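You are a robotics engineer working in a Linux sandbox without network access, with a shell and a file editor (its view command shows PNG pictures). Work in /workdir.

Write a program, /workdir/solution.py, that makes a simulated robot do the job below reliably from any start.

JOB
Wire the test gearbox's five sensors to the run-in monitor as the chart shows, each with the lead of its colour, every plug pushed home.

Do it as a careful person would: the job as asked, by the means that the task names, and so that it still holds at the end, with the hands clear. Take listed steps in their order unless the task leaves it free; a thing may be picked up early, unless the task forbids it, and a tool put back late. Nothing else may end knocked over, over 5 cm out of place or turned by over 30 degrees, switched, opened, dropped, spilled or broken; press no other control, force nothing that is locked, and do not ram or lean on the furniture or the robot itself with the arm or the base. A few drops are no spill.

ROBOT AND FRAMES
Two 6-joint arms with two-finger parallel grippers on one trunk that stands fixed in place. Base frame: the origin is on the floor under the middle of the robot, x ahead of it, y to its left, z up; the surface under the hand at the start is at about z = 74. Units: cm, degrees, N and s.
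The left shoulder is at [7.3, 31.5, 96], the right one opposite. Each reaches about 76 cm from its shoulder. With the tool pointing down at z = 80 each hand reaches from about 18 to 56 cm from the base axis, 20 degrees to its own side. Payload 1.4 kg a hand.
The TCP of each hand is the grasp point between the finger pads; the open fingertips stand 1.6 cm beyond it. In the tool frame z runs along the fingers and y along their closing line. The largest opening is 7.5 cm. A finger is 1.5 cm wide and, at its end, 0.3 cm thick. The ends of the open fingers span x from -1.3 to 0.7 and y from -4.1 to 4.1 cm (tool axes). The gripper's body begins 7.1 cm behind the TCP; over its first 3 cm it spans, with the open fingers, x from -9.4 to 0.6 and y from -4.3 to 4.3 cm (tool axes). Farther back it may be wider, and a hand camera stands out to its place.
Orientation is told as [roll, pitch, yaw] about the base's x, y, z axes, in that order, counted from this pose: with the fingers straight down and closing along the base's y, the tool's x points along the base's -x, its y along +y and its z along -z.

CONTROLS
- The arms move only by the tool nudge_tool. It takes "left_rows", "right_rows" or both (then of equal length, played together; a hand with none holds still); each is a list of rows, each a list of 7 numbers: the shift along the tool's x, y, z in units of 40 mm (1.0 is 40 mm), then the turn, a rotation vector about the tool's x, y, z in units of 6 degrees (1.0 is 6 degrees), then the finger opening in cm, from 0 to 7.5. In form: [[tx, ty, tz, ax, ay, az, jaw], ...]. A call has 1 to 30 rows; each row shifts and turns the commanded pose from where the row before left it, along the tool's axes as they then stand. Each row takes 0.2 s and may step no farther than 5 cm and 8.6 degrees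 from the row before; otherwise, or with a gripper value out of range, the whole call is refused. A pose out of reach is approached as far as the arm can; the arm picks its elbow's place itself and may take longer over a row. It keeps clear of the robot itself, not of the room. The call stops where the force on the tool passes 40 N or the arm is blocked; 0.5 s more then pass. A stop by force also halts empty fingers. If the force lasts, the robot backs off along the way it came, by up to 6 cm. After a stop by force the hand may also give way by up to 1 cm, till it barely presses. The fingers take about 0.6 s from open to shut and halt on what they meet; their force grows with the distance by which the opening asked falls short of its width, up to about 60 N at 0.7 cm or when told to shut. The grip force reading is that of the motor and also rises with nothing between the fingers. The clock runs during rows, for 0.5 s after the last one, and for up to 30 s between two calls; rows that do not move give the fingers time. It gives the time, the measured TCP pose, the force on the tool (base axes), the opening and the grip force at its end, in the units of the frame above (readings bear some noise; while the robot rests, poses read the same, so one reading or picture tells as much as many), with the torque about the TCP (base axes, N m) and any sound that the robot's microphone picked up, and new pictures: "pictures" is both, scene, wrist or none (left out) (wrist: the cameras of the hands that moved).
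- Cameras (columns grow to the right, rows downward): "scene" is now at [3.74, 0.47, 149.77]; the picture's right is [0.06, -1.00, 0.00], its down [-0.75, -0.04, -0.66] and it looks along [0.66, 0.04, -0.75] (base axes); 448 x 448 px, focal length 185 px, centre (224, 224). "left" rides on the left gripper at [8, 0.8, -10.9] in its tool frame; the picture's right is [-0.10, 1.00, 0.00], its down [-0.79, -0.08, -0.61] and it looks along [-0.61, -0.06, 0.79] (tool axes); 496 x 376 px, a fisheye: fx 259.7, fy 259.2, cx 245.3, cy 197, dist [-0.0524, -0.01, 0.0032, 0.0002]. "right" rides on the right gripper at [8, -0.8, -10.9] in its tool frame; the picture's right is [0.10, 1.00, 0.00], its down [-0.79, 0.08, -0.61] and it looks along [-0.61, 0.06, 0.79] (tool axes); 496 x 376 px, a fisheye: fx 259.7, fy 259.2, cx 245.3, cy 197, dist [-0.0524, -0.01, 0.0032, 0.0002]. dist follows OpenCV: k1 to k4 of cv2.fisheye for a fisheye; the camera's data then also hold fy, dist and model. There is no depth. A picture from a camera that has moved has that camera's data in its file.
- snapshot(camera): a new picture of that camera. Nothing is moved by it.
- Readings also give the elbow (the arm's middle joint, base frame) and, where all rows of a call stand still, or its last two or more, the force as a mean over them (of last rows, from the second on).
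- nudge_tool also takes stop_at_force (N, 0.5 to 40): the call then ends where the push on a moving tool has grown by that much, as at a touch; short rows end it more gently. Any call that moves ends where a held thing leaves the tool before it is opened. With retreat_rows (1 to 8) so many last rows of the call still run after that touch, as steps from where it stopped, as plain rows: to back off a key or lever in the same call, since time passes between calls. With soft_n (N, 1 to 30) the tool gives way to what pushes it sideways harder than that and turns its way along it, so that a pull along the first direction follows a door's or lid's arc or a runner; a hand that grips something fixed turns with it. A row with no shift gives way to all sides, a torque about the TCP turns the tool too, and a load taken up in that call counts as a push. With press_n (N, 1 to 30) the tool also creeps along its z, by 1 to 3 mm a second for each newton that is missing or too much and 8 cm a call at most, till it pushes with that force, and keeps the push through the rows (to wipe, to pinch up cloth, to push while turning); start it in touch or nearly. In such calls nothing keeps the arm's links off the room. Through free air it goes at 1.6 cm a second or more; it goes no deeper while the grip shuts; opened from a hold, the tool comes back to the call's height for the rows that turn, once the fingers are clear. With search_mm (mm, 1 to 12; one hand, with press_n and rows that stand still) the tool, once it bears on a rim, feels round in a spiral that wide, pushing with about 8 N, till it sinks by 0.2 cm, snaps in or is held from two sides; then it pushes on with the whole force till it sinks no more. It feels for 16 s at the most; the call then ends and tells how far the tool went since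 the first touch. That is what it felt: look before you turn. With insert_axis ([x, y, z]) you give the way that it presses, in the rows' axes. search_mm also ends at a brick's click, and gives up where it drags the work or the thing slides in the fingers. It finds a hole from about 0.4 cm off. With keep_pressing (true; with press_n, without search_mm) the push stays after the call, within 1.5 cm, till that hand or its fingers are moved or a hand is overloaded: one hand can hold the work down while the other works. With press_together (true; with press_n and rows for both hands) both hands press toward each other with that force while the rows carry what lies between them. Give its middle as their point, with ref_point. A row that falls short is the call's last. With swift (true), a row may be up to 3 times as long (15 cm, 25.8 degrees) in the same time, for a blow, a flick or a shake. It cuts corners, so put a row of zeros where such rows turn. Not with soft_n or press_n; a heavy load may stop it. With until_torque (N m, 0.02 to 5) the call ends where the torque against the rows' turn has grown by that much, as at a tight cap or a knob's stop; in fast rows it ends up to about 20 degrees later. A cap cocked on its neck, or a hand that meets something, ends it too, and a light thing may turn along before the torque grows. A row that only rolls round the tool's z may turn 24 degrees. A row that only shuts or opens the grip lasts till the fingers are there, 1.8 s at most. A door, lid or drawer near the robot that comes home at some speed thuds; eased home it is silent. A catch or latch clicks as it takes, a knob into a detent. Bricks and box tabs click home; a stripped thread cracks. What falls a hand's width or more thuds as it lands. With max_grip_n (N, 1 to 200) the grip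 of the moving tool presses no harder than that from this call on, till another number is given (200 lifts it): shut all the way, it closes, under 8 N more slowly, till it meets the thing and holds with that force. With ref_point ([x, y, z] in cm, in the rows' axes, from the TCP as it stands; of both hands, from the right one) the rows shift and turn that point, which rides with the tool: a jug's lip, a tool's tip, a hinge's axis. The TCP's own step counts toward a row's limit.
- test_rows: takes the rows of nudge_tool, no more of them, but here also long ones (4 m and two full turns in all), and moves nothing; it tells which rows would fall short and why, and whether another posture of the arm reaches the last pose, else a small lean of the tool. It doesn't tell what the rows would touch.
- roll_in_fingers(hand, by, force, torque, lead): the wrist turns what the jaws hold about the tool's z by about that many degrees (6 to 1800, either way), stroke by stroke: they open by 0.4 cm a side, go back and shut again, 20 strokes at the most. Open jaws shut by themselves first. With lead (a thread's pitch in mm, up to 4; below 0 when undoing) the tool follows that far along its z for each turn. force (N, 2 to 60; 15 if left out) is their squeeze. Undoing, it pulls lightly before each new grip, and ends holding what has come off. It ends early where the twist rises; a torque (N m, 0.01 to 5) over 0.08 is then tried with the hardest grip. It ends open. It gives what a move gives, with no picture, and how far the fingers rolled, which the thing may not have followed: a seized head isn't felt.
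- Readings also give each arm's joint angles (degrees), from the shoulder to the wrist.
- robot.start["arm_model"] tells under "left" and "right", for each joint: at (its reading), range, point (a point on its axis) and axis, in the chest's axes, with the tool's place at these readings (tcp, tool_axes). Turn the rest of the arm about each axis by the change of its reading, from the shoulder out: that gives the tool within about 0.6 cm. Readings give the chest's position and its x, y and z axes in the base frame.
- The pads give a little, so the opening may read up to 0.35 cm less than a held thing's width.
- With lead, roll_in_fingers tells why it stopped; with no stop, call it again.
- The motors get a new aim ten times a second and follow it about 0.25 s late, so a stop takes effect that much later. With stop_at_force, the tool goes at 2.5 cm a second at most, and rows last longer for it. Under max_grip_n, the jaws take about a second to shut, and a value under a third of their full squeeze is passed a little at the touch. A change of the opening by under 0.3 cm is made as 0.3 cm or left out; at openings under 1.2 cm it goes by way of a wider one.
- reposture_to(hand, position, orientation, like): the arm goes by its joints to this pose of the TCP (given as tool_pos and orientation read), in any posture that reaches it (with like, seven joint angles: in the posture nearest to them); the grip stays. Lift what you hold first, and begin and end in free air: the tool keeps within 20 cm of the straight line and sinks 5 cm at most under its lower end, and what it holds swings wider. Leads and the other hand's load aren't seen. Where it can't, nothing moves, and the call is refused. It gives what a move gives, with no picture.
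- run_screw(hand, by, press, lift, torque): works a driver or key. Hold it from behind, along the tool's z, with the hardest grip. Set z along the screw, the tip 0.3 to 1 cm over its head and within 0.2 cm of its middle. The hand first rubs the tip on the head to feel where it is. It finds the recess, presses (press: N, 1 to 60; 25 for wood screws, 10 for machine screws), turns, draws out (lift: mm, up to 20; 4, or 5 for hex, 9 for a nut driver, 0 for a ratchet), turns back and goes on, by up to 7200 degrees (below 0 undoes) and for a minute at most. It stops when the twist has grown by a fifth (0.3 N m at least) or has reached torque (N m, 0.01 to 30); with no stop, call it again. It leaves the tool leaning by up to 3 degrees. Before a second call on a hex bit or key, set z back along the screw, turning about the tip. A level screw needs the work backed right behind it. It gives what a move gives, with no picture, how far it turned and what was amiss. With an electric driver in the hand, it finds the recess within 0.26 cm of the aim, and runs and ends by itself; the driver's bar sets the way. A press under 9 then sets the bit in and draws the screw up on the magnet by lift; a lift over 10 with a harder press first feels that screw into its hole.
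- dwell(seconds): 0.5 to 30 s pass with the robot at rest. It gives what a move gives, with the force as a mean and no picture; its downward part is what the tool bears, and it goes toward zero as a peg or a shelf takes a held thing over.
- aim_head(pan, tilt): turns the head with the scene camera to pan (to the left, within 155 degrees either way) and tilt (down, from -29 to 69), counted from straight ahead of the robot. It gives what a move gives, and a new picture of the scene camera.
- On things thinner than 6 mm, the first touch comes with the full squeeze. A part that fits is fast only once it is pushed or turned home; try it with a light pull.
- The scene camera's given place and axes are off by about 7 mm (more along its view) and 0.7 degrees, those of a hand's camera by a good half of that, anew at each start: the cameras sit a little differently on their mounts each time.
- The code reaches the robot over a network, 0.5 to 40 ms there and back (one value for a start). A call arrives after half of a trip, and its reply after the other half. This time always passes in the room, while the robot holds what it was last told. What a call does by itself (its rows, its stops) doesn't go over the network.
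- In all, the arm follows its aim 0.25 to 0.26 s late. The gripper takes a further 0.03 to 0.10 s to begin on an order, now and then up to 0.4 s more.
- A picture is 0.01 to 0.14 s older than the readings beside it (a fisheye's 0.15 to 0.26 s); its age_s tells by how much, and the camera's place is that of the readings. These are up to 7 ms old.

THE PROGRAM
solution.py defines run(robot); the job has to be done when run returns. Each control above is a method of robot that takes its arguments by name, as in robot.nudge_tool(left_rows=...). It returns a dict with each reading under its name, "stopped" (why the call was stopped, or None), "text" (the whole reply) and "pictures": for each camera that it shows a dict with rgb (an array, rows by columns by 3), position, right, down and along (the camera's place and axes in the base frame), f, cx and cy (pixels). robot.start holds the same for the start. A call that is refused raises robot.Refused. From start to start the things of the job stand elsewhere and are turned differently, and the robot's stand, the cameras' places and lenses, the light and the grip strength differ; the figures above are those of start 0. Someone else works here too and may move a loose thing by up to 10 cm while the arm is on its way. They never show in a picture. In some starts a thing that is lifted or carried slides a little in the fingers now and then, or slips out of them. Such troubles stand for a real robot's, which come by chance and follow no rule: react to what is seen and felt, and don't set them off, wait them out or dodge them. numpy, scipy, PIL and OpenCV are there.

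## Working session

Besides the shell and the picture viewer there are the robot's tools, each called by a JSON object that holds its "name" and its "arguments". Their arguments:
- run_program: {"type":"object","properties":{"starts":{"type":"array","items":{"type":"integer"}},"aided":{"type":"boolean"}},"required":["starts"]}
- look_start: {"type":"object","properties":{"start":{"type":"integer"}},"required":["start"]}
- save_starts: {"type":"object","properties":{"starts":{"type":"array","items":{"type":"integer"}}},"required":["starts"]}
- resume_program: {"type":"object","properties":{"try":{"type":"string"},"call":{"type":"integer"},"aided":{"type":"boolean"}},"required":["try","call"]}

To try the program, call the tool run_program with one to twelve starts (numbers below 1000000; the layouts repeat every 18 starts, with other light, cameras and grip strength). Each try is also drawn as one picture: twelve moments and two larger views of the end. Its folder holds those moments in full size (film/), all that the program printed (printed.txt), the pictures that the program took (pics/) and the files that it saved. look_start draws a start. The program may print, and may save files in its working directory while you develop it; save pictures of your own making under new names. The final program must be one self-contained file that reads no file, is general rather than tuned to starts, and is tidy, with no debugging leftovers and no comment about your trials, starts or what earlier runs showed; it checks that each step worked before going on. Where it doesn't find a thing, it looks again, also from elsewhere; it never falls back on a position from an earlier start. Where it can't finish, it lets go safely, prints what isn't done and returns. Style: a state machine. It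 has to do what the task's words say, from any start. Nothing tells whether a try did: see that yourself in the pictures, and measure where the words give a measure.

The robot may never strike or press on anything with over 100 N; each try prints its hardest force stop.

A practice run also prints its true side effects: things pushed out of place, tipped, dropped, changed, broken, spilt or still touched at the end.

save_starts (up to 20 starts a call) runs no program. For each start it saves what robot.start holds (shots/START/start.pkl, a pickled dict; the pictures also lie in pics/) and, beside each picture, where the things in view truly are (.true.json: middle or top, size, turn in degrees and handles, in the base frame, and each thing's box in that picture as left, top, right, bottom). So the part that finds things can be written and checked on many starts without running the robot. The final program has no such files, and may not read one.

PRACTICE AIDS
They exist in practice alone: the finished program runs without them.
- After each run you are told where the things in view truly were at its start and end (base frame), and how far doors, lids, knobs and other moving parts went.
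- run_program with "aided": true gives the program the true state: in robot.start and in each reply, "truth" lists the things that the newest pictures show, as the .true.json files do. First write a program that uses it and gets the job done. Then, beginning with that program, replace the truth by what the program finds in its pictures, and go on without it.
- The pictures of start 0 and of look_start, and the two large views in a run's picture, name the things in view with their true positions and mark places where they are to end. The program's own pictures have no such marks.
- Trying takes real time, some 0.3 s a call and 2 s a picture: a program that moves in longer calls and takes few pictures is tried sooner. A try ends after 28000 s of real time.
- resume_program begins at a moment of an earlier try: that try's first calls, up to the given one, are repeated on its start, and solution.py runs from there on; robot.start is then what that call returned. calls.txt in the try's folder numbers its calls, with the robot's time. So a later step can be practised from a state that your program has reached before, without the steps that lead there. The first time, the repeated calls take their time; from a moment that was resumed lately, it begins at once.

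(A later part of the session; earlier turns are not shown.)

{"name": "run_program", "arguments": {"starts": [111,125]}}

```text
start 111: the program ran to its end; ended at 1294 s after 593 calls; force stops 2, the hardest at 47 N; side effects: rig white lead b on the floor; picture: runs/047_start111/film.png
truly, at the start (base frame, cm): yellow lead middle [49.0, -31.2, 80.9]; yellow plug middle [35.9, -34.3, 74.7], turned -66.0 degrees; yellow plug middle [37.8, -38.7, 74.7], turned -66.0 degrees; red lead middle [53.1, 35.0, 74.4]; red plug middle [38.1, 44.3, 74.7], turned -115.0 degrees; red plug middle [35.4, 40.1, 74.7], turned -111.0 degrees; blue lead middle [56.3, -44.3, 74.3]; blue plug middle [38.6, -47.8, 74.7], turned -71.0 degrees; blue plug middle [40.1, -52.4, 74.7], turned -71.0 degrees; green lead middle [64.4, 36.9, 74.4]; green plug middle [46.4, 36.9, 74.8], turned -88.0 degrees; green plug middle [47.0, 32.2, 74.7], turned -86.0 degrees; white lead middle [64.8, 44.0, 74.4]; white plug middle [49.7, 52.5, 74.7], turned -110.0 degrees; white plug middle [46.6, 48.4, 74.7], turned -110.0 degrees
truly, at the end (base frame, cm): yellow lead middle [40.8, 1.0, 77.2]; yellow plug middle [48.0, 22.8, 79.0], turned 90.0 degrees; yellow plug middle [48.0, -18.4, 79.0], turned 90.0 degrees; red lead middle [32.7, 3.1, 76.1]; red plug middle [48.0, 17.6, 79.0], turned -90.0 degrees; red plug middle [48.0, -13.2, 79.0], turned -90.0 degrees; blue lead middle [33.6, -6.1, 75.9]; blue plug middle [48.0, -23.6, 79.0], turned 90.0 degrees; blue plug middle [48.0, 12.2, 79.0], turned -90.0 degrees; green lead middle [31.4, 1.8, 75.4]; green plug middle [48.0, 6.6, 79.0], turned -90.0 degrees; green plug middle [48.0, -8.0, 79.0], turned -90.0 degrees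; white lead middle [26.4, -15.8, 2.8]; white plug middle [24.8, -1.6, 0.8], turned -133.0 degrees
white, lay_out: stopped in row 16 (right hand): the force on the tool passed its limit at 40 N (the readings are from after the stop); the commanded pose is now the measured one
white, lay_out: stopped in row 7 (right hand): the force on the tool passed its limit at 47 N (the readings are from after the stop); the commanded pose is now the measured one
white, take_plug: the plug does not lie as it was seen
white, take_plug: the plug does not lie as it was seen
white, take_plug: the plug does not lie as it was seen
white, take_plug: something is in the way of the hand
Not done: the white lead is not home in OIL; the white lead is not home in CH 5

start 125: the program ran to its end; ended at 1312 s after 570 calls; force stops 1, the hardest at 40 N; side effects: none; picture: runs/047_start125/film.png
truly, at the start (base frame, cm): yellow lead middle [58.2, -33.1, 74.3]; yellow plug middle [41.2, -34.0, 74.7], turned -40.0 degrees; yellow plug middle [44.5, -35.1, 74.7], turned -47.0 degrees; red lead middle [51.5, 43.3, 74.4]; red plug middle [34.0, 49.6, 74.7], turned -101.0 degrees; red plug middle [34.1, 44.7, 74.7], turned -103.0 degrees; blue lead middle [56.5, -46.3, 74.3]; blue plug middle [38.5, -47.8, 74.7], turned -78.0 degrees; blue plug middle [39.5, -52.5, 74.7], turned -78.0 degrees; green lead middle [52.4, 43.3, 74.4]; green plug middle [36.2, 34.1, 74.7], turned -62.0 degrees; green plug middle [40.0, 31.4, 74.7], turned -54.0 degrees; white lead middle [62.4, 54.2, 74.4]; white plug middle [44.6, 58.1, 74.7], turned -94.0 degrees; white plug middle [44.6, 53.2, 74.7], turned -99.0 degrees
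truly, at the end (base frame, cm): yellow lead middle [35.8, 8.9, 77.4]; yellow plug middle [48.0, -13.4, 79.0], turned 90.0 degrees; yellow plug middle [48.0, 27.8, 79.0], turned 70.0 degrees; red lead middle [32.2, 7.3, 76.0]; red plug middle [48.0, -8.2, 79.0], turned 91.0 degrees; red plug middle [48.0, 22.6, 79.0], turned 90.0 degrees; blue lead middle [34.7, -1.4, 77.4]; blue plug middle [48.0, -18.6, 79.0], turned -90.0 degrees; blue plug middle [48.0, 17.2, 79.0], turned -90.0 degrees; green lead middle [31.5, 0.8, 75.4]; green plug middle [48.0, 11.6, 79.0], turned -90.0 degrees; green plug middle [48.0, -3.0, 79.0], turned -90.0 degrees; white lead middle [34.0, -8.2, 76.5]; white plug middle [48.0, 6.0, 79.0], turned -90.0 degrees; white plug middle [48.0, -23.8, 79.0], turned 90.0 degrees
yellow, aim: the pin does not find its hole
white, push: stopped in row 23 (left hand): the force on the tool passed its limit at 40 N (the readings are from after the stop); the commanded pose is now the measured one
white, push: stopped in row 14 (right hand): the arm was blocked; the commanded pose is now the measured one
All five leads are wired as the chart shows.
```

```bash
cd /workdir; ls runs/047_start111; head -3 runs/047_start111/calls.txt | cut -c1-300; grep -n -i 'stop' runs/047_start111/calls.txt | cut -c1-200 | head; ls runs/047_start111/pics | wc -l;  ls runs/047_start111/pics | head -5
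```

```text
calls.txt
film
film.png
pics
printed.txt
solution.py
1 1.1 s reposture_to
2 2.2 s reposture_to
3 3.3 s aim_head
252
000_left.json
000_left.png
000_right.json
000_right.png
000_scene.json
```

View /workdir/runs/047_start111/film.png

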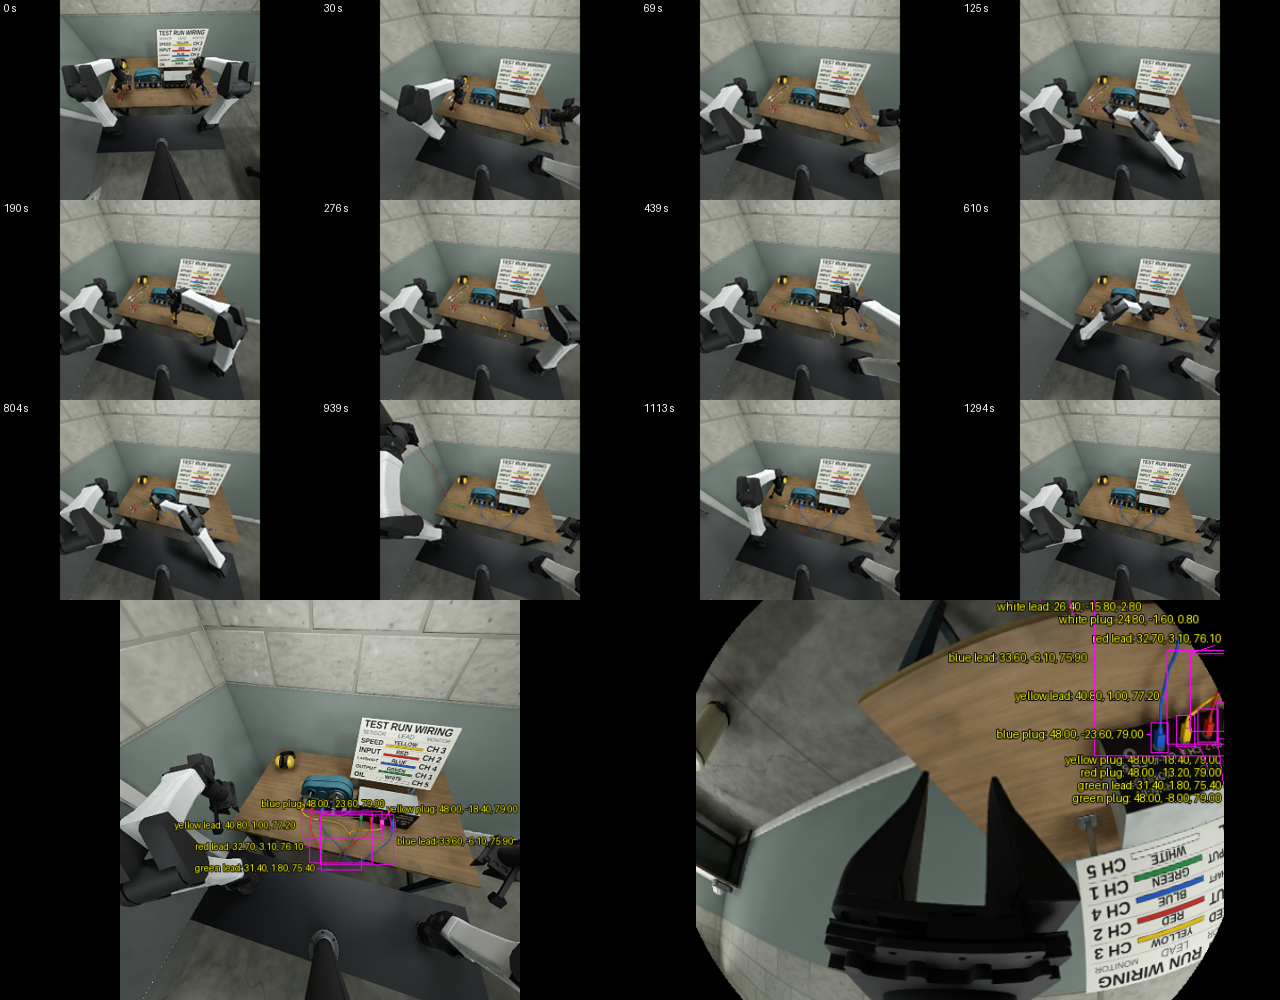

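```bash
cd /workdir && awk '$2>=300 && $2<=640' runs/047_start111/calls.txt | awk '{printf "%s:%s:%s ",$1,int($2),substr($4,1,3)}'; echo; ls runs/047_start111/pics | grep png | tr '\n' ' ' | cut -c1-1500; cat plot.py | head -20
```

```text
138:300:nud 139:301:nud 140:303:nud 141:308:nud 142:310:nud 143:313:nud 144:314:dwe 145:314:sna 146:316:nud 147:318:nud 148:321:nud 149:326:nud 150:331:nud 151:336:nud 152:342:nud 153:344:nud 154:345:nud 155:347:nud 156:348:dwe 157:348:sna 158:353:nud 159:354:dwe 160:354:sna 161:358:nud 162:359:dwe 163:359:sna 164:361:nud 165:362:dwe 166:362:sna 167:364:nud 168:365:nud 169:370:nud 170:372:nud 171:378:nud 172:392:dwe 173:396:nud 174:403:nud 175:404:nud 176:406:nud 177:408:nud 178:409:dwe 179:409:sna 180:414:nud 181:420:nud 182:421:dwe 183:421:sna 184:424:nud 185:425:dwe 186:425:sna 187:426:nud 188:427:nud 189:429:nud 190:434:nud 191:435:nud 192:436:rep 193:439:nud 194:440:nud 195:441:rep 196:444:nud 197:445:nud 198:447:nud 199:450:nud 200:451:dwe 201:451:sna 202:454:nud 203:455:dwe 204:455:sna 205:459:nud 206:460:dwe 207:460:sna 208:463:nud 209:464:dwe 210:464:sna 211:468:nud 212:469:dwe 213:469:sna 214:473:nud 215:474:dwe 216:474:sna 217:478:nud 218:479:dwe 219:479:sna 220:484:nud 221:485:dwe 222:485:sna 223:489:nud 224:490:dwe 225:490:sna 226:492:nud 227:493:dwe 228:493:sna 229:495:nud 230:496:dwe 231:496:sna 232:498:nud 233:499:nud 234:501:nud 235:502:dwe 236:502:sna 237:506:nud 238:507:dwe 239:507:sna 240:508:nud 241:510:nud 242:513:nud 243:514:dwe 244:514:sna 245:517:nud 246:519:dwe 247:519:sna 248:521:nud 249:522:dwe 250:522:sna 251:524:nud 252:525:dwe 253:525:sna 254:526:nud 255:527:nud 256:530:nud 257:531:dwe 258:531:sna 259:533:nud 260:534:dwe 261:534:sna 262:538:nud 263:539:dwe 264:539:sna 265:542:nud 266:543:dwe 267:543:sna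 268:545:nud 269:546:nud 270:548:nud 271:551:nud 272:552:dwe 273:552:sna 274:556:nud 275:556:rep 276:561:nud 277:562:dwe 278:562:sna 279:564:nud 280:565:dwe 281:565:sna 282:567:nud 283:568:dwe 284:568:sna 285:571:nud 286:572:dwe 287:572:sna 288:574:nud 289:575:nud 290:580:nud 291:583:nud 292:586:nud 293:601:dwe 294:605:nud 295:609:nud 296:610:nud 297:612:nud 298:617:nud 299:618:dwe 300:618:sna 301:622:nud 302:623:dwe 303:623:sna 304:627:nud 305:628:dwe 306:628:sna 307:630:nud 308:631:dwe 309:631:sna 310:635:nud 311:636:dwe 312:636:sna 
000_left.png 000_right.png 000_scene.png 003_scene.png 004_scene.png 007_left.png 011_left.png 014_left.png 018_left.png 022_left.png 025_left.png 029_left.png 033_left.png 038_right.png 041_right.png 045_right.png 049_right.png 052_right.png 056_right.png 059_right.png 063_right.png 068_right.png 072_right.png 075_right.png 093_right.png 096_right.png 100_right.png 118_right.png 121_right.png 124_right.png 141_right.png 155_right.png 159_left.png 163_left.png 166_left.png 175_left.png 188_left.png 192_left.png 195_left.png 198_left.png 213_left.png 218_right.png 221_right.png 237_right.png 240_right.png 243_right.png 247_right.png 250_right.png 253_right.png 256_right.png 259_right.png 263_right.png 266_right.png 269_right.png 274_right.png 277_right.png 282_right.png 286_right.png 289_right.png 292_right.png 297_right.png 300_right.png 303_right.png 306_right.png 313_right.png 318_left.png 321_left.png 324_left.png 327_left.png 342_left.png 345_left.png 348_left.png 351_left.png 354_left.png 357_left.png 361_left.png 364_left.png 368_right.png 372_left.png 376_right.png 379_right.png 382_right.png 386_right.png 389_right.png 392_right.png 407_right.png 410_right.png 413_right.png 426_right.png 439_right.png 442_right.png 445_right.png 448_right.png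 457_right.png 471_right.png 475_left.png 478_left.png 481_left.png 496_left.png 499_left.png 502_left.png 515_left.png 527_left.png 530_left.png 534_left.png 537_left.png 544_left.png 556_left.png 560_left.png 563_left.png 566_le
import cv2,numpy as np
PAL=[(180,119,31),(14,127,255),(44,160,44),(40,39,214),(189,103,148),(75,86,140),(194,119,227),(127,127,127),(34,189,188),(207,190,23)]
def scatter(x,y,c=None,mk=None,xr=None,yr=None,title='',W=500,H=420):
    x,y=np.asarray(x,float),np.asarray(y,float); im=np.full((H,W,3),255,np.uint8)
    xr=xr or (x.min(),x.max()); yr=yr or (y.min(),y.max())
    P=lambda a,b:(int(35+(a-xr[0])/(xr[1]-xr[0]+1e-9)*(W-45)),int(H-20-(b-yr[0])/(yr[1]-yr[0]+1e-9)*(H-40)))
    def ticks(r):
        s=10**np.floor(np.log10((r[1]-r[0]+1e-9)/4)); s*=[k for k in (1,2,5,10) if (r[1]-r[0])/(s*k)<=12][0]
        return np.arange(np.ceil(r[0]/s),np.floor(r[1]/s)+1)*s
    for t in ticks(xr): cv2.line(im,P(t,yr[0]),P(t,yr[1]),(225,225,225)); cv2.putText(im,f'{t:g}',(P(t,0)[0]-8,H-5),0,.35,(0,0,0))
    for t in ticks(yr): cv2.line(im,P(xr[0],t),P(xr[1],t),(225,225,225)); cv2.putText(im,f'{t:.3g}',(1,P(0,t)[1]+3),0,.35,(0,0,0))
    for i in range(len(x)):
        col=PAL[int(c[i])%10] if c is not None else PAL[0]
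        cv2.circle(im,P(x[i],y[i]),2,col,-1 if mk is None or mk[i]>0 else 1,cv2.LINE_AA)
    cv2.putText(im,title,(40,14),0,.5,(0,0,0)); return im
def sheet(ims,cols,name='v/m.png'):
    ims=list(ims)
    while len(ims)%cols: ims.append(0*ims[0])
    cv2.imwrite(name,np.vstack([np.hstack(ims[i:i+cols]) for i in range(0,len(ims),cols)]))
```

```bash
cd /workdir; ls; wc -l src/*; ls runs | tail -5; sed -n 1,380p src/g_job.py
```

```text
__pycache__
ak.py
an1.py
an10.py
an11.py
an12.py
an13.py
an2.py
an3.py
an4.py
an5.py
an6.py
an7.py
an8.py
an9.py
ba1.py
ba2.py
ba3.py
ba4.py
ba5.py
base.py
build.sh
ch1.py
ch2.py
ch3.py
ch4.py
ch5.py
chk1.py
cl.py
col1.py
core.py
crop.py
data
dev.py
ed.py
ef.py
ev1.py
ev10.py
ev11.py
ev12.py
ev13.py
ev14.py
ev15.py
ev16.py
ev2.py
ev3.py
ev4.py
ev5.py
ev6.py
ev7.py
ev8.py
ev9.py
exp
film.py
final.py
final_solution.py
harvest.py
hs1.pkl
hs1.py
hs2.py
hs3.py
hv.py
hv2.py
hv3.py
hv4.py
ik1.py
mk6.py
mont.py
pics
plot.py
reach2.py
reach3.py
runs
shots
show.py
sm1.py
sn1.py
solution.py
src
src_draft1
src_draft2
src_draft3
src_draft4
src_draft5
src_draft6
st1.py
st2.py
start0
t1.py
t2.py
t3.py
t4.py
top.py
tp1.py
v
v1.py
v2.py
v3.py
v4.py
v5.py
vw.py
wd.py
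wd2.py
wd3.py
zoom.py
     7 src/0_head.txt
   174 src/a_geom.py
   383 src/b_arm.py
   132 src/c_stand.py
   261 src/d_plugs.py
   216 src/e_bench.py
    90 src/f_chart.py
   740 src/g_job.py
     6 src/h_run.py
  2009 total
046_start51
046_start52
046_start53
047_start111
047_start125


# ---------------------------------------------------------------- the job

MOUTH = PLUG_COLLAR - PLUG_TIP
PATIENCE = 20
SWING_TIME = 14.0
HEAD_VIEWS = ((5.0, 60.0), (14.0, 54.0), (0.0, 50.0), (-12.0, 45.0), (25.0, 50.0), (-30.0, 40.0), (0.0, 35.0))
CALIBRATION_VIEWS = ((-10, 16, 13, 55, 0), (-8, 2, 10, 55, 0), (-10, 20, 14, 55, -40), (-12, 8, 14, 50, 20), (-8, 26, 10, 55, 0))
SIGHTINGS = ((0.3, -1.0), (0.7, -1.3), (0.3, -1.9))
PECKS = ((0.0, 0.0), (0.0, -7.0), (0.0, 6.0), (0.3, 0.0), (-0.3, 0.0))
PUSHES = (12.0, 15.0, 17.0, 19.0, 21.0, 23.0, 25.0)
JAWS = (2.9, 2.3, 3.7)
LAYING = ((-3.0, 4.0), (2.0, 9.0), (9.0, 15.0), (15.0, 21.0), (21.0, 27.0))
TUGS = ((0.0, 30.0, 6.0), (0.0, -30.0, 6.0), (-16.0, 0.0, 0.0), (0.0, 42.0, 16.0), (0.0, -42.0, 16.0))


class Job:
    """A state machine: each state is a method that does one step, checks it and names the next state."""

    def __init__(self, robot):
        self.robot = robot
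        self.calibration = Calibration()
        self.arms = []
        self.arms += [Arm(robot, hand, self.calibration, self.arms) for hand in HANDS]
        self.bench = Bench(self.calibration)
        self.chart = {}
        self.efforts = dict.fromkeys((*COLOURS, None), 0)
        self.tried = []
        self.colour = None
        self.socket = None
        self.placings = []
        self.pecks = dict.fromkeys(range(10), 0)
        self.pushes = dict.fromkeys(range(10), 0)
        self.snapped = set()
        self.home = set()
        self.inspected = set()
        self.state = "read_chart"

    def step(self):
        try:
            self.state = getattr(self, self.state)()
        except (Setback, self.robot.Refused) as trouble:
            print(f"{self.colour or 'setting up'}, {self.state}: {trouble}")
            self.efforts[self.colour] += 1
            self.state = "finish" if self.efforts[self.colour] > (2 * PATIENCE if self.colour else 3) else "recover"
        self.listen()

    def listen(self):
        """A plug snaps as it goes home; a pop that was not meant may have been any plug coming loose."""
        if any([arm.heard("pop") for arm in self.arms]):
            self.pushes.update(dict.fromkeys(self.snapped, 3))
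            self.snapped.clear()
            self.inspected.clear()
        if any([arm.heard("snap") for arm in self.arms]):
            self.snapped.add(self.socket)

    def attempt(self, action, *arguments):
        try:
            action(*arguments)
        except (Setback, self.robot.Refused) as trouble:
            print(f"finishing: {trouble}")

    def log(self, *words):
        pass

    # -- moving about

    def use(self, arm):
        """Make this arm the working one, with the other out of its way."""
        if arm is not self.arm:
            self.rest()
        self.arm = arm
        if arm.astray:
            arm.take_over(arm.reading)

    def travel(self, goal, jaw=None, step=4.0):
        """Take the hand to a pose by the lowest way that keeps clear of everything."""
        arm = self.arm

        def gap(angles):
            return min(self.bench.clearance(arm, angles), arm.platform_gap(angles) + 1.0)

        for height, back in ((10.0, 0.0), (10.0, 5.0), (16.0, 2.0), (20.0, 0.0), (26.0, 0.0), (26.0, 8.0), (7.0, 2.0)):
            ends = arm.tool(), goal
            vias = [shifted(pose, [-back, 0, max(0.0, BENCH_Z + height - pose[2, 3])]) for pose in ends]
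            vias = [via for via, end in zip(vias, ends) if separation(via, end)[0] > 1.0 and arm.reaches(via)]
            path = arm.route([*vias, goal], step)
            least = min(1.5, gap(arm.angles()) - 0.3, gap(path[-1]) - 0.3)
            if all(gap(angles) > least for angles in path):
                return arm.follow(path, jaw)
        raise Setback("no clear way for the hand")

    def rest(self):
        self.travel(self.arm.facing([28.0, self.arm.side * 44.0, BENCH_Z + 22.0], 20.0))

    def let_go(self, jaw=3.4):
        """Open the fingers and lift them clear."""
        arm = self.arm
        arm.release(jaw)
        tool = arm.tool()
        arm.move(shifted(tool, [0, 0, 2.5]), shifted(tool, [0, 0, 6.0]), step=2.0)

    def set_down(self, y, yaw):
        """Set the held plug down in front of the stand, as near to this y and yaw as there is room."""
        arm = self.arm
        y = arm.side * np.clip(arm.side * y, -16.0, 48.0)
        for shift, share in itertools.product((0.0, 6.0, 12.0), (1.0, 0.7, 0.4, 0.0)):
            place = np.array([self.bench.stand[0, 3] - 11.0, y + shift * np.sign(arm.side * 25.0 - y), BENCH_Z + 3.5])
            pose = arm.facing(place, self.tilt, share * np.clip(wrap(yaw - arm.bearing(place)), -70.0, 70.0))
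            if all(self.bench.room(arm, each, 30.0) > 0.5 for each in (pose, hover_pose(pose))):
                self.travel(pose, step=3.0)
                self.let_go(4.0)
                self.bench.loose[self.colour][1:] = [pose]
                self.log("set down")
                return
        raise Setback("no place to set the plug down")

    def hang(self, over, flank):
        """Raise the lead till it hangs free over this place; tells whether it does.

        One that is caught drags the hand down, and is tugged to one side and the other.
        """
        arm = self.arm
        pose = hang_pose(arm, over, flank)
        lag = arm.haul(pose)
        self.log("hung", lag)
        for x, y, lower in TUGS:
            tug = hang_pose(arm, over + [x, arm.side * y, 0], flank, lower)
            if lag > 1.7 and self.bench.room(arm, tug) > 1.0:
                arm.haul(hang_pose(arm, over, flank, lower + 3.0), tug)
                self.log("hung", "tug", tug[2, 3] - arm.tool()[2, 3], arm.force)
                lag = arm.haul(pose, step=2.0)
                arm.wait(SWING_TIME / 2)
                self.log("hung", lag)
        return lag <= 1.7

    # -- keeping track of the leads

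    def survey(self, x, y, colours):
        """Look down at a stretch of the bench; gives the plugs of these colours that are seen."""
        arm, place = self.arm, apply(self.bench.stand, [x, y, 0.0])
        poses = [watching(tool_pose(place, tilt), 30.0) for tilt in (10.0, 20.0)]
        poses += [watching(arm.facing(place, tilt), 26.0 + 0.2 * tilt) for tilt in (15.0, 25.0, 35.0, 45.0)]
        for pose in poses:
            if self.bench.room(arm, pose, 30.0) > 1.0:
                self.travel(pose, jaw=1.5)
                found = self.bench.note(Sight(arm.look()), colours)
                self.log("survey", x, y, found)
                return found
        return {colour: [] for colour in colours}

    def merge(self, colour, plugs):
        old = [p for p in self.bench.loose[colour] if all(separation(p, q)[0] > 2.6 for q in plugs)]
        self.bench.loose[colour] = (plugs + old)[:2]

    def open_sockets(self, colour):
        return [socket for socket in self.chart[colour] if socket not in self.bench.filled]

    def seated_socket(self):
        return next(socket for socket in self.chart[self.colour] if socket in self.bench.filled)

    def far_end(self):
        """Where the other plug of the held lead should be: as last seen, or else over the bench's edge."""
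        plugs = self.bench.loose[self.colour]
        return plugs[-1][:3, 3] if plugs else np.array([30.0, self.arm.tool()[1, 3], PLUG_Z])

    def wirers(self, sockets):
        """The arms that reach all of these sockets."""
        return [arm for arm in self.arms if all(self.bench.plan_roll(arm, socket) is not None for socket in sockets)]

    def nearest_wirer(self, *sockets):
        return min(self.wirers(sockets), key=lambda arm: -arm.side * (SOCKET_Y[sockets[0]] - 4.0))

    def errands(self, colour, carrier):
        """For a lead with both ends loose: who could take the second plug, with the socket for the first."""
        first, second = self.chart[colour]
        return [(taker, socket) for socket, other in ((first, second), (second, first))
                for taker in self.wirers([other]) if carrier in self.wirers([socket])]

    def failures(self, plug, *way):
        """How much speaks against taking this plug, in this way or in any: each attempt that came to nothing has a weight."""
        return sum(weight for old, old_way, weight in self.tried if way in ((), old_way) and separation(plug, old)[0] < 3.0)

    def covers(self, colour, other):
        """How surely this lead, once wired, would hang over a loose plug of the other."""
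        places = [self.bench.local(plug[:3, 3]) for plug in self.bench.loose[other] if other != colour]
        return max([0.0] + [np.exp(-((y - SOCKET_Y[socket]) / 5.5) ** 4) for _, y, _ in places for socket in self.chart[colour]])

    def grip_options(self, wirers):
        """The ways to take a loose plug of the current lead, each with its cost first.

        Only a forward grip by an arm that reaches the sockets can be plugged in; any other serves to lay the plug better.
        """
        bench, colour = self.bench, self.colour
        for plug, *way in itertools.product(bench.loose[colour], self.arms, (True, False), (GRIP_TILT, FETCH_TILT)):
            arm, forward, tilt = way
            ready = forward and arm in wirers and tilt == GRIP_TILT
            if not ready and len(self.open_sockets(colour)) == 1 and (way in self.placings or len(self.placings) >= 2):
                continue
            for bend, cost in ((32.0, 0.0), (17.0, 12.0)):
                mismatch = bench.plan_grip(arm, plug, forward, 48.0 if ready else 24.0, bend, tilt)
                if mismatch is not None:
                    grip = grip_pose(plug, forward, mismatch, tilt)
                    cost += np.interp(abs(mismatch), [0.0, 24.0, 30.0, 36.0, 48.0], [0.0, 2.0, 5.0, 12.0, 18.0])
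                    cost += max(0.0, 3.0 - bench.room(arm, grip)) / 2.0 + 2.0 * (arm is not self.arm)
                    cost += bench.clutter(colour, plug, 2.5, 2.0) + 7.0 * self.failures(plug, *way)
                    if tilt == FETCH_TILT:
                        cost += 36.0
                    else:
                        cost += 0.5 * bench.snags(grip) + 20.0 * (arm not in wirers)
                        cost += 4.0 * bench.burden(colour, plug) if forward else 10.0 + min(3.0 * len(bench.laid[colour]), 9.0)
                    yield cost, plug, ready, way
                    break

    # -- at a socket

    def held_in_socket(self):
        """The held plug's pose in the frame of a plug that is home."""
        return inverse(self.bench.seated_pose(self.socket)) @ self.arm.tool() @ self.held

    def depth(self):
        """How far the held plug is beyond home."""
        return self.held_in_socket()[0, 3]

    def stray(self):
        """How far the held plug's axis passes from the middle of the hole (y and z)."""
        plug = self.held_in_socket()
        return apply(plug, [min(PLUG_TIP, PLUG_COLLAR - plug[0, 3]), 0, 0])[1:]

    def in_line(self, depth, twist=0.0):
        """The tool's pose with the held plug in line with its socket."""
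        return self.bench.seated_pose(self.socket, depth, self.roll + twist) @ inverse(self.held)

    def press(self, depths, forces=0.0, twists=0.0, aside=(0.0, 0.0), across=(0.0, 0.0)):
        """Go through these depths in line with the socket, or `aside` of it, with forces along and `across` it."""
        arm, path, loads = self.arm, [], []
        angles = arm.angles()
        for depth, twist, y, z, *force in np.broadcast(depths, twists, *np.transpose(aside), forces, *np.transpose(across)):
            angles = arm.chain.solve(shifted(self.in_line(depth, twist), [0, y, z]), angles, exact=False)
            path.append(angles)
            loads.append(arm.strain(angles, self.held[:3, 3], self.bench.stand[:3, :3] @ force))
        arm.follow(path, loads=loads)

    def pulse(self, force):
        """Push once with this force, twisting and rocking the plug.

        The hand's aim starts behind the plug and catches up, for one that runs ahead wedges the pin.
        """
        rows = np.arange(20)
        full = np.interp(rows, [0, 3, 16, 19], [0.0, 1.0, 1.0, 0.0])
        depths = np.minimum(self.depth() + np.interp(rows, [3, 16, 19], [-0.5, 0.8, 0.4]), 0.1)
        twists = -self.arm.side * 5.0 * full * (1.0 - np.cos(1.15 * rows))
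        rocking = full[:, None] * np.c_[2.5 * np.sin(0.8 * rows), 0.5 + 1.5 * np.cos(0.8 * rows)]
        self.press(depths, 3.5 + (force - 3.5) * full, twists, across=rocking)
        self.log("pushed", force, self.depth(), self.stray(), self.arm.force, self.arm.sounds)

    def stroke(self, depth, aside):
        """Come forward to this depth with a short run-up; the joints repeat such a stroke closely."""
        start = depth - 1.1
        back = np.linspace(self.depth(), start, int(abs(self.depth() - start) / 0.6) + 2)[1:]
        self.press([*back, *np.linspace(start, depth, 4)], aside=aside)

    def rehearse(self, short, depth, target):
        """Try a stroke in free air, then make it with its error allowed for; gives the offset that this took."""
        self.stroke(short, target)
        self.log("rehearsed", self.depth() - MOUTH, self.stray())
        aside = 2.0 * target - self.stray()
        self.stroke(depth, aside)
        return aside

    def draw_back(self):
        """Draw the pin back from its socket, in ever harder tugs; tells whether it came."""
        rows = np.arange(10)
        for force in (3.0, 8.0, 13.0, 16.0, 19.0, 22.0, 25.0):
            self.press(np.interp(rows, [1, 9], [self.depth(), MOUTH - 2.0]),
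                       np.interp(rows, [0, 2, 3, 6], [0.0, -force, -force, 0.0]),
                       -self.arm.side * np.interp(rows, [0, 3, 6], [0.0, 7.0, 0.0]))
            self.log("drawn", force, self.depth() - MOUTH)
            if self.depth() < MOUTH - 0.7:
                self.snapped.discard(self.socket)
                self.arm.sounds = ""
                return True
        return False

    def shed(self):
        """Dip the pin, back off and rise, so that a lead that lies across it slides off."""
        arm, poses = self.arm, []
        for back, rise, dip in ((3.0, 0.5, 25.0), (6.0, 2.0, 40.0), (6.0, 10.0, 40.0), (4.0, 10.0, 20.0), (3.0, 7.0, 0.0)):
            plug = nudged(self.bench.seated_pose(self.socket, MOUTH - back), [0, 0, rise, 0, dip, 0])
            poses.append(plug @ frame(axes=rot([self.roll, 0, 0])) @ inverse(self.held))
        poses = [pose for pose in poses if self.bench.room(arm, pose) > 0.3]
        if poses:
            arm.move(*poses, step=2.5)

    def look_at_held(self, slide):
        """Correct the calibration by the open holes, and see how the plug sits in the fingers; gives the holes."""
        arm = self.arm
        view = arm.look()
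        holes = register(arm, view, 1.0, 1, self.bench.empty_sockets())
        tool, sight = arm.tool(), Sight(view)
        edge = np.interp(arm.width, [1.5, 1.8, 1.93, 2.0], [0.0, 19.0, 30.0, 45.0])
        doubt = spread(slide, 0.06, 0.3, 0.7 + 0.1 * edge, 7.0, 0.7)
        plug, _, share = max((trace_plug(sight, self.colour, rolled(tool @ self.held, roll), doubt) for roll in {edge, -edge}),
                             key=lambda fit: fit[2])
        plug = tool @ squared(inverse(tool) @ plug)
        self.log("held", holes, arm.width, share, (inverse(tool @ self.held) @ plug)[:3, 3], rotvec((inverse(tool @ self.held) @ plug)[:3, :3])[1], self.depth() - MOUTH, self.stray())
        if share > 0.45:
            self.held = inverse(tool) @ plug
        return holes

    def over_socket(self):
        self.roll = self.bench.plan_roll(self.arm, self.socket)
        return shifted(self.bench.seated_pose(self.socket, 0.0, self.roll) @ inverse(HELD_FORWARD), [-2.0, 0, 8.0])

    def look_at_socket(self):
        """How far beyond home the plug in the current socket is, seen from above; raises if it is not there."""
        arm, bench, socket = self.arm, self.bench, self.socket
        self.home.discard(socket)
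        view = arm.look()
        holes = register(arm, view, 1.0, 1, bench.empty_sockets())
        sight, doubt = Sight(view), spread(0.8, 0.12, 0.06, 15.0, 1.0, 1.0) if holes else spread(0.8, 0.3, 0.15, 15.0, 1.0, 1.0)
        plug, _, share = max((trace_plug(sight, self.colour, bench.seated_pose(socket, -0.4, roll), doubt)
                              for roll in (self.roll / 2, self.roll / 2 + 45.0)), key=lambda fit: fit[2])
        depth = (inverse(bench.seated_pose(socket)) @ plug)[0, 3]
        self.log("seat", socket, holes, depth, share, sight.cover(self.colour, plug))
        if share < 0.5 and sight.cover(self.colour, plug) < 0.5:
            del bench.filled[socket]
            self.snapped.discard(socket)
            bench.loose[self.colour].insert(0, bench.seated_pose(socket, -8.0))
            raise Setback("the plug is not in its socket")
        return depth

    def is_home(self, depth):
        """A plug is home if it has snapped in and looks home, or if it looks so closely and is pushed no farther."""
        self.listen()
        if depth > -0.8 if self.socket in self.snapped else self.pushes[self.socket] >= 3 and depth > -0.3:
            self.home.add(self.socket)
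        return self.socket in self.home

    def grip_seated(self, arm):
        """Take hold of the plug in the current socket."""
        self.use(arm)
        self.inspected.discard(self.socket)
        self.held, self.forward, self.ready, self.tilt = HELD_FORWARD, True, True, GRIP_TILT
        self.travel(self.over_socket(), jaw=3.2)
        depth = self.look_at_socket()
        grip = self.in_line(depth)
        arm.move(shifted(grip, [-0.3, 0, 2.5]), grip, step=1.5)
        arm.settle(grip, slack=(0.2, 0.12, 0.12), lean=1.5, tries=3)
        for jaw in (2.3, 1.8, 1.35):
            arm.release(jaw)
        self.held = between_fingers(arm.tool(), self.bench.seated_pose(self.socket, depth))
        if not arm.shut(on_edge=True):
            raise Setback("the fingers did not get the plug")

    # -- states

    def read_chart(self):
        """With the arms out of the way, find the chart's board, which also places the stand, and read it."""
        for arm in self.arms:
            arm.take_over(tool_pose([33.0, arm.side * (38.0 + 5.0 * self.efforts[None]), 93.0], 20.0))
        sightings = []
        for pan, tilt in HEAD_VIEWS:
            sightings += find_board(View(self.robot.aim_head(pan=pan, tilt=tilt)["pictures"]["scene"]))
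            if len(sightings) >= 2:
                place, board = (np.mean(part, axis=0) for part in zip(*sightings))
                chart, certainty = read_board(board)
                self.log("chart", chart, certainty, [place for place, _ in sightings])
                if certainty > 0.15:
                    self.chart = chart
                    self.calibration.restart(place)
                    return "calibrate"
        raise Setback("the chart cannot be read")

    def calibrate(self):
        """Show each hand's camera the sockets from several sides, and its own fingertips; then look for the leads."""
        for arm in self.arms:
            self.arm, seen, stand = arm, 0, self.bench.stand
```

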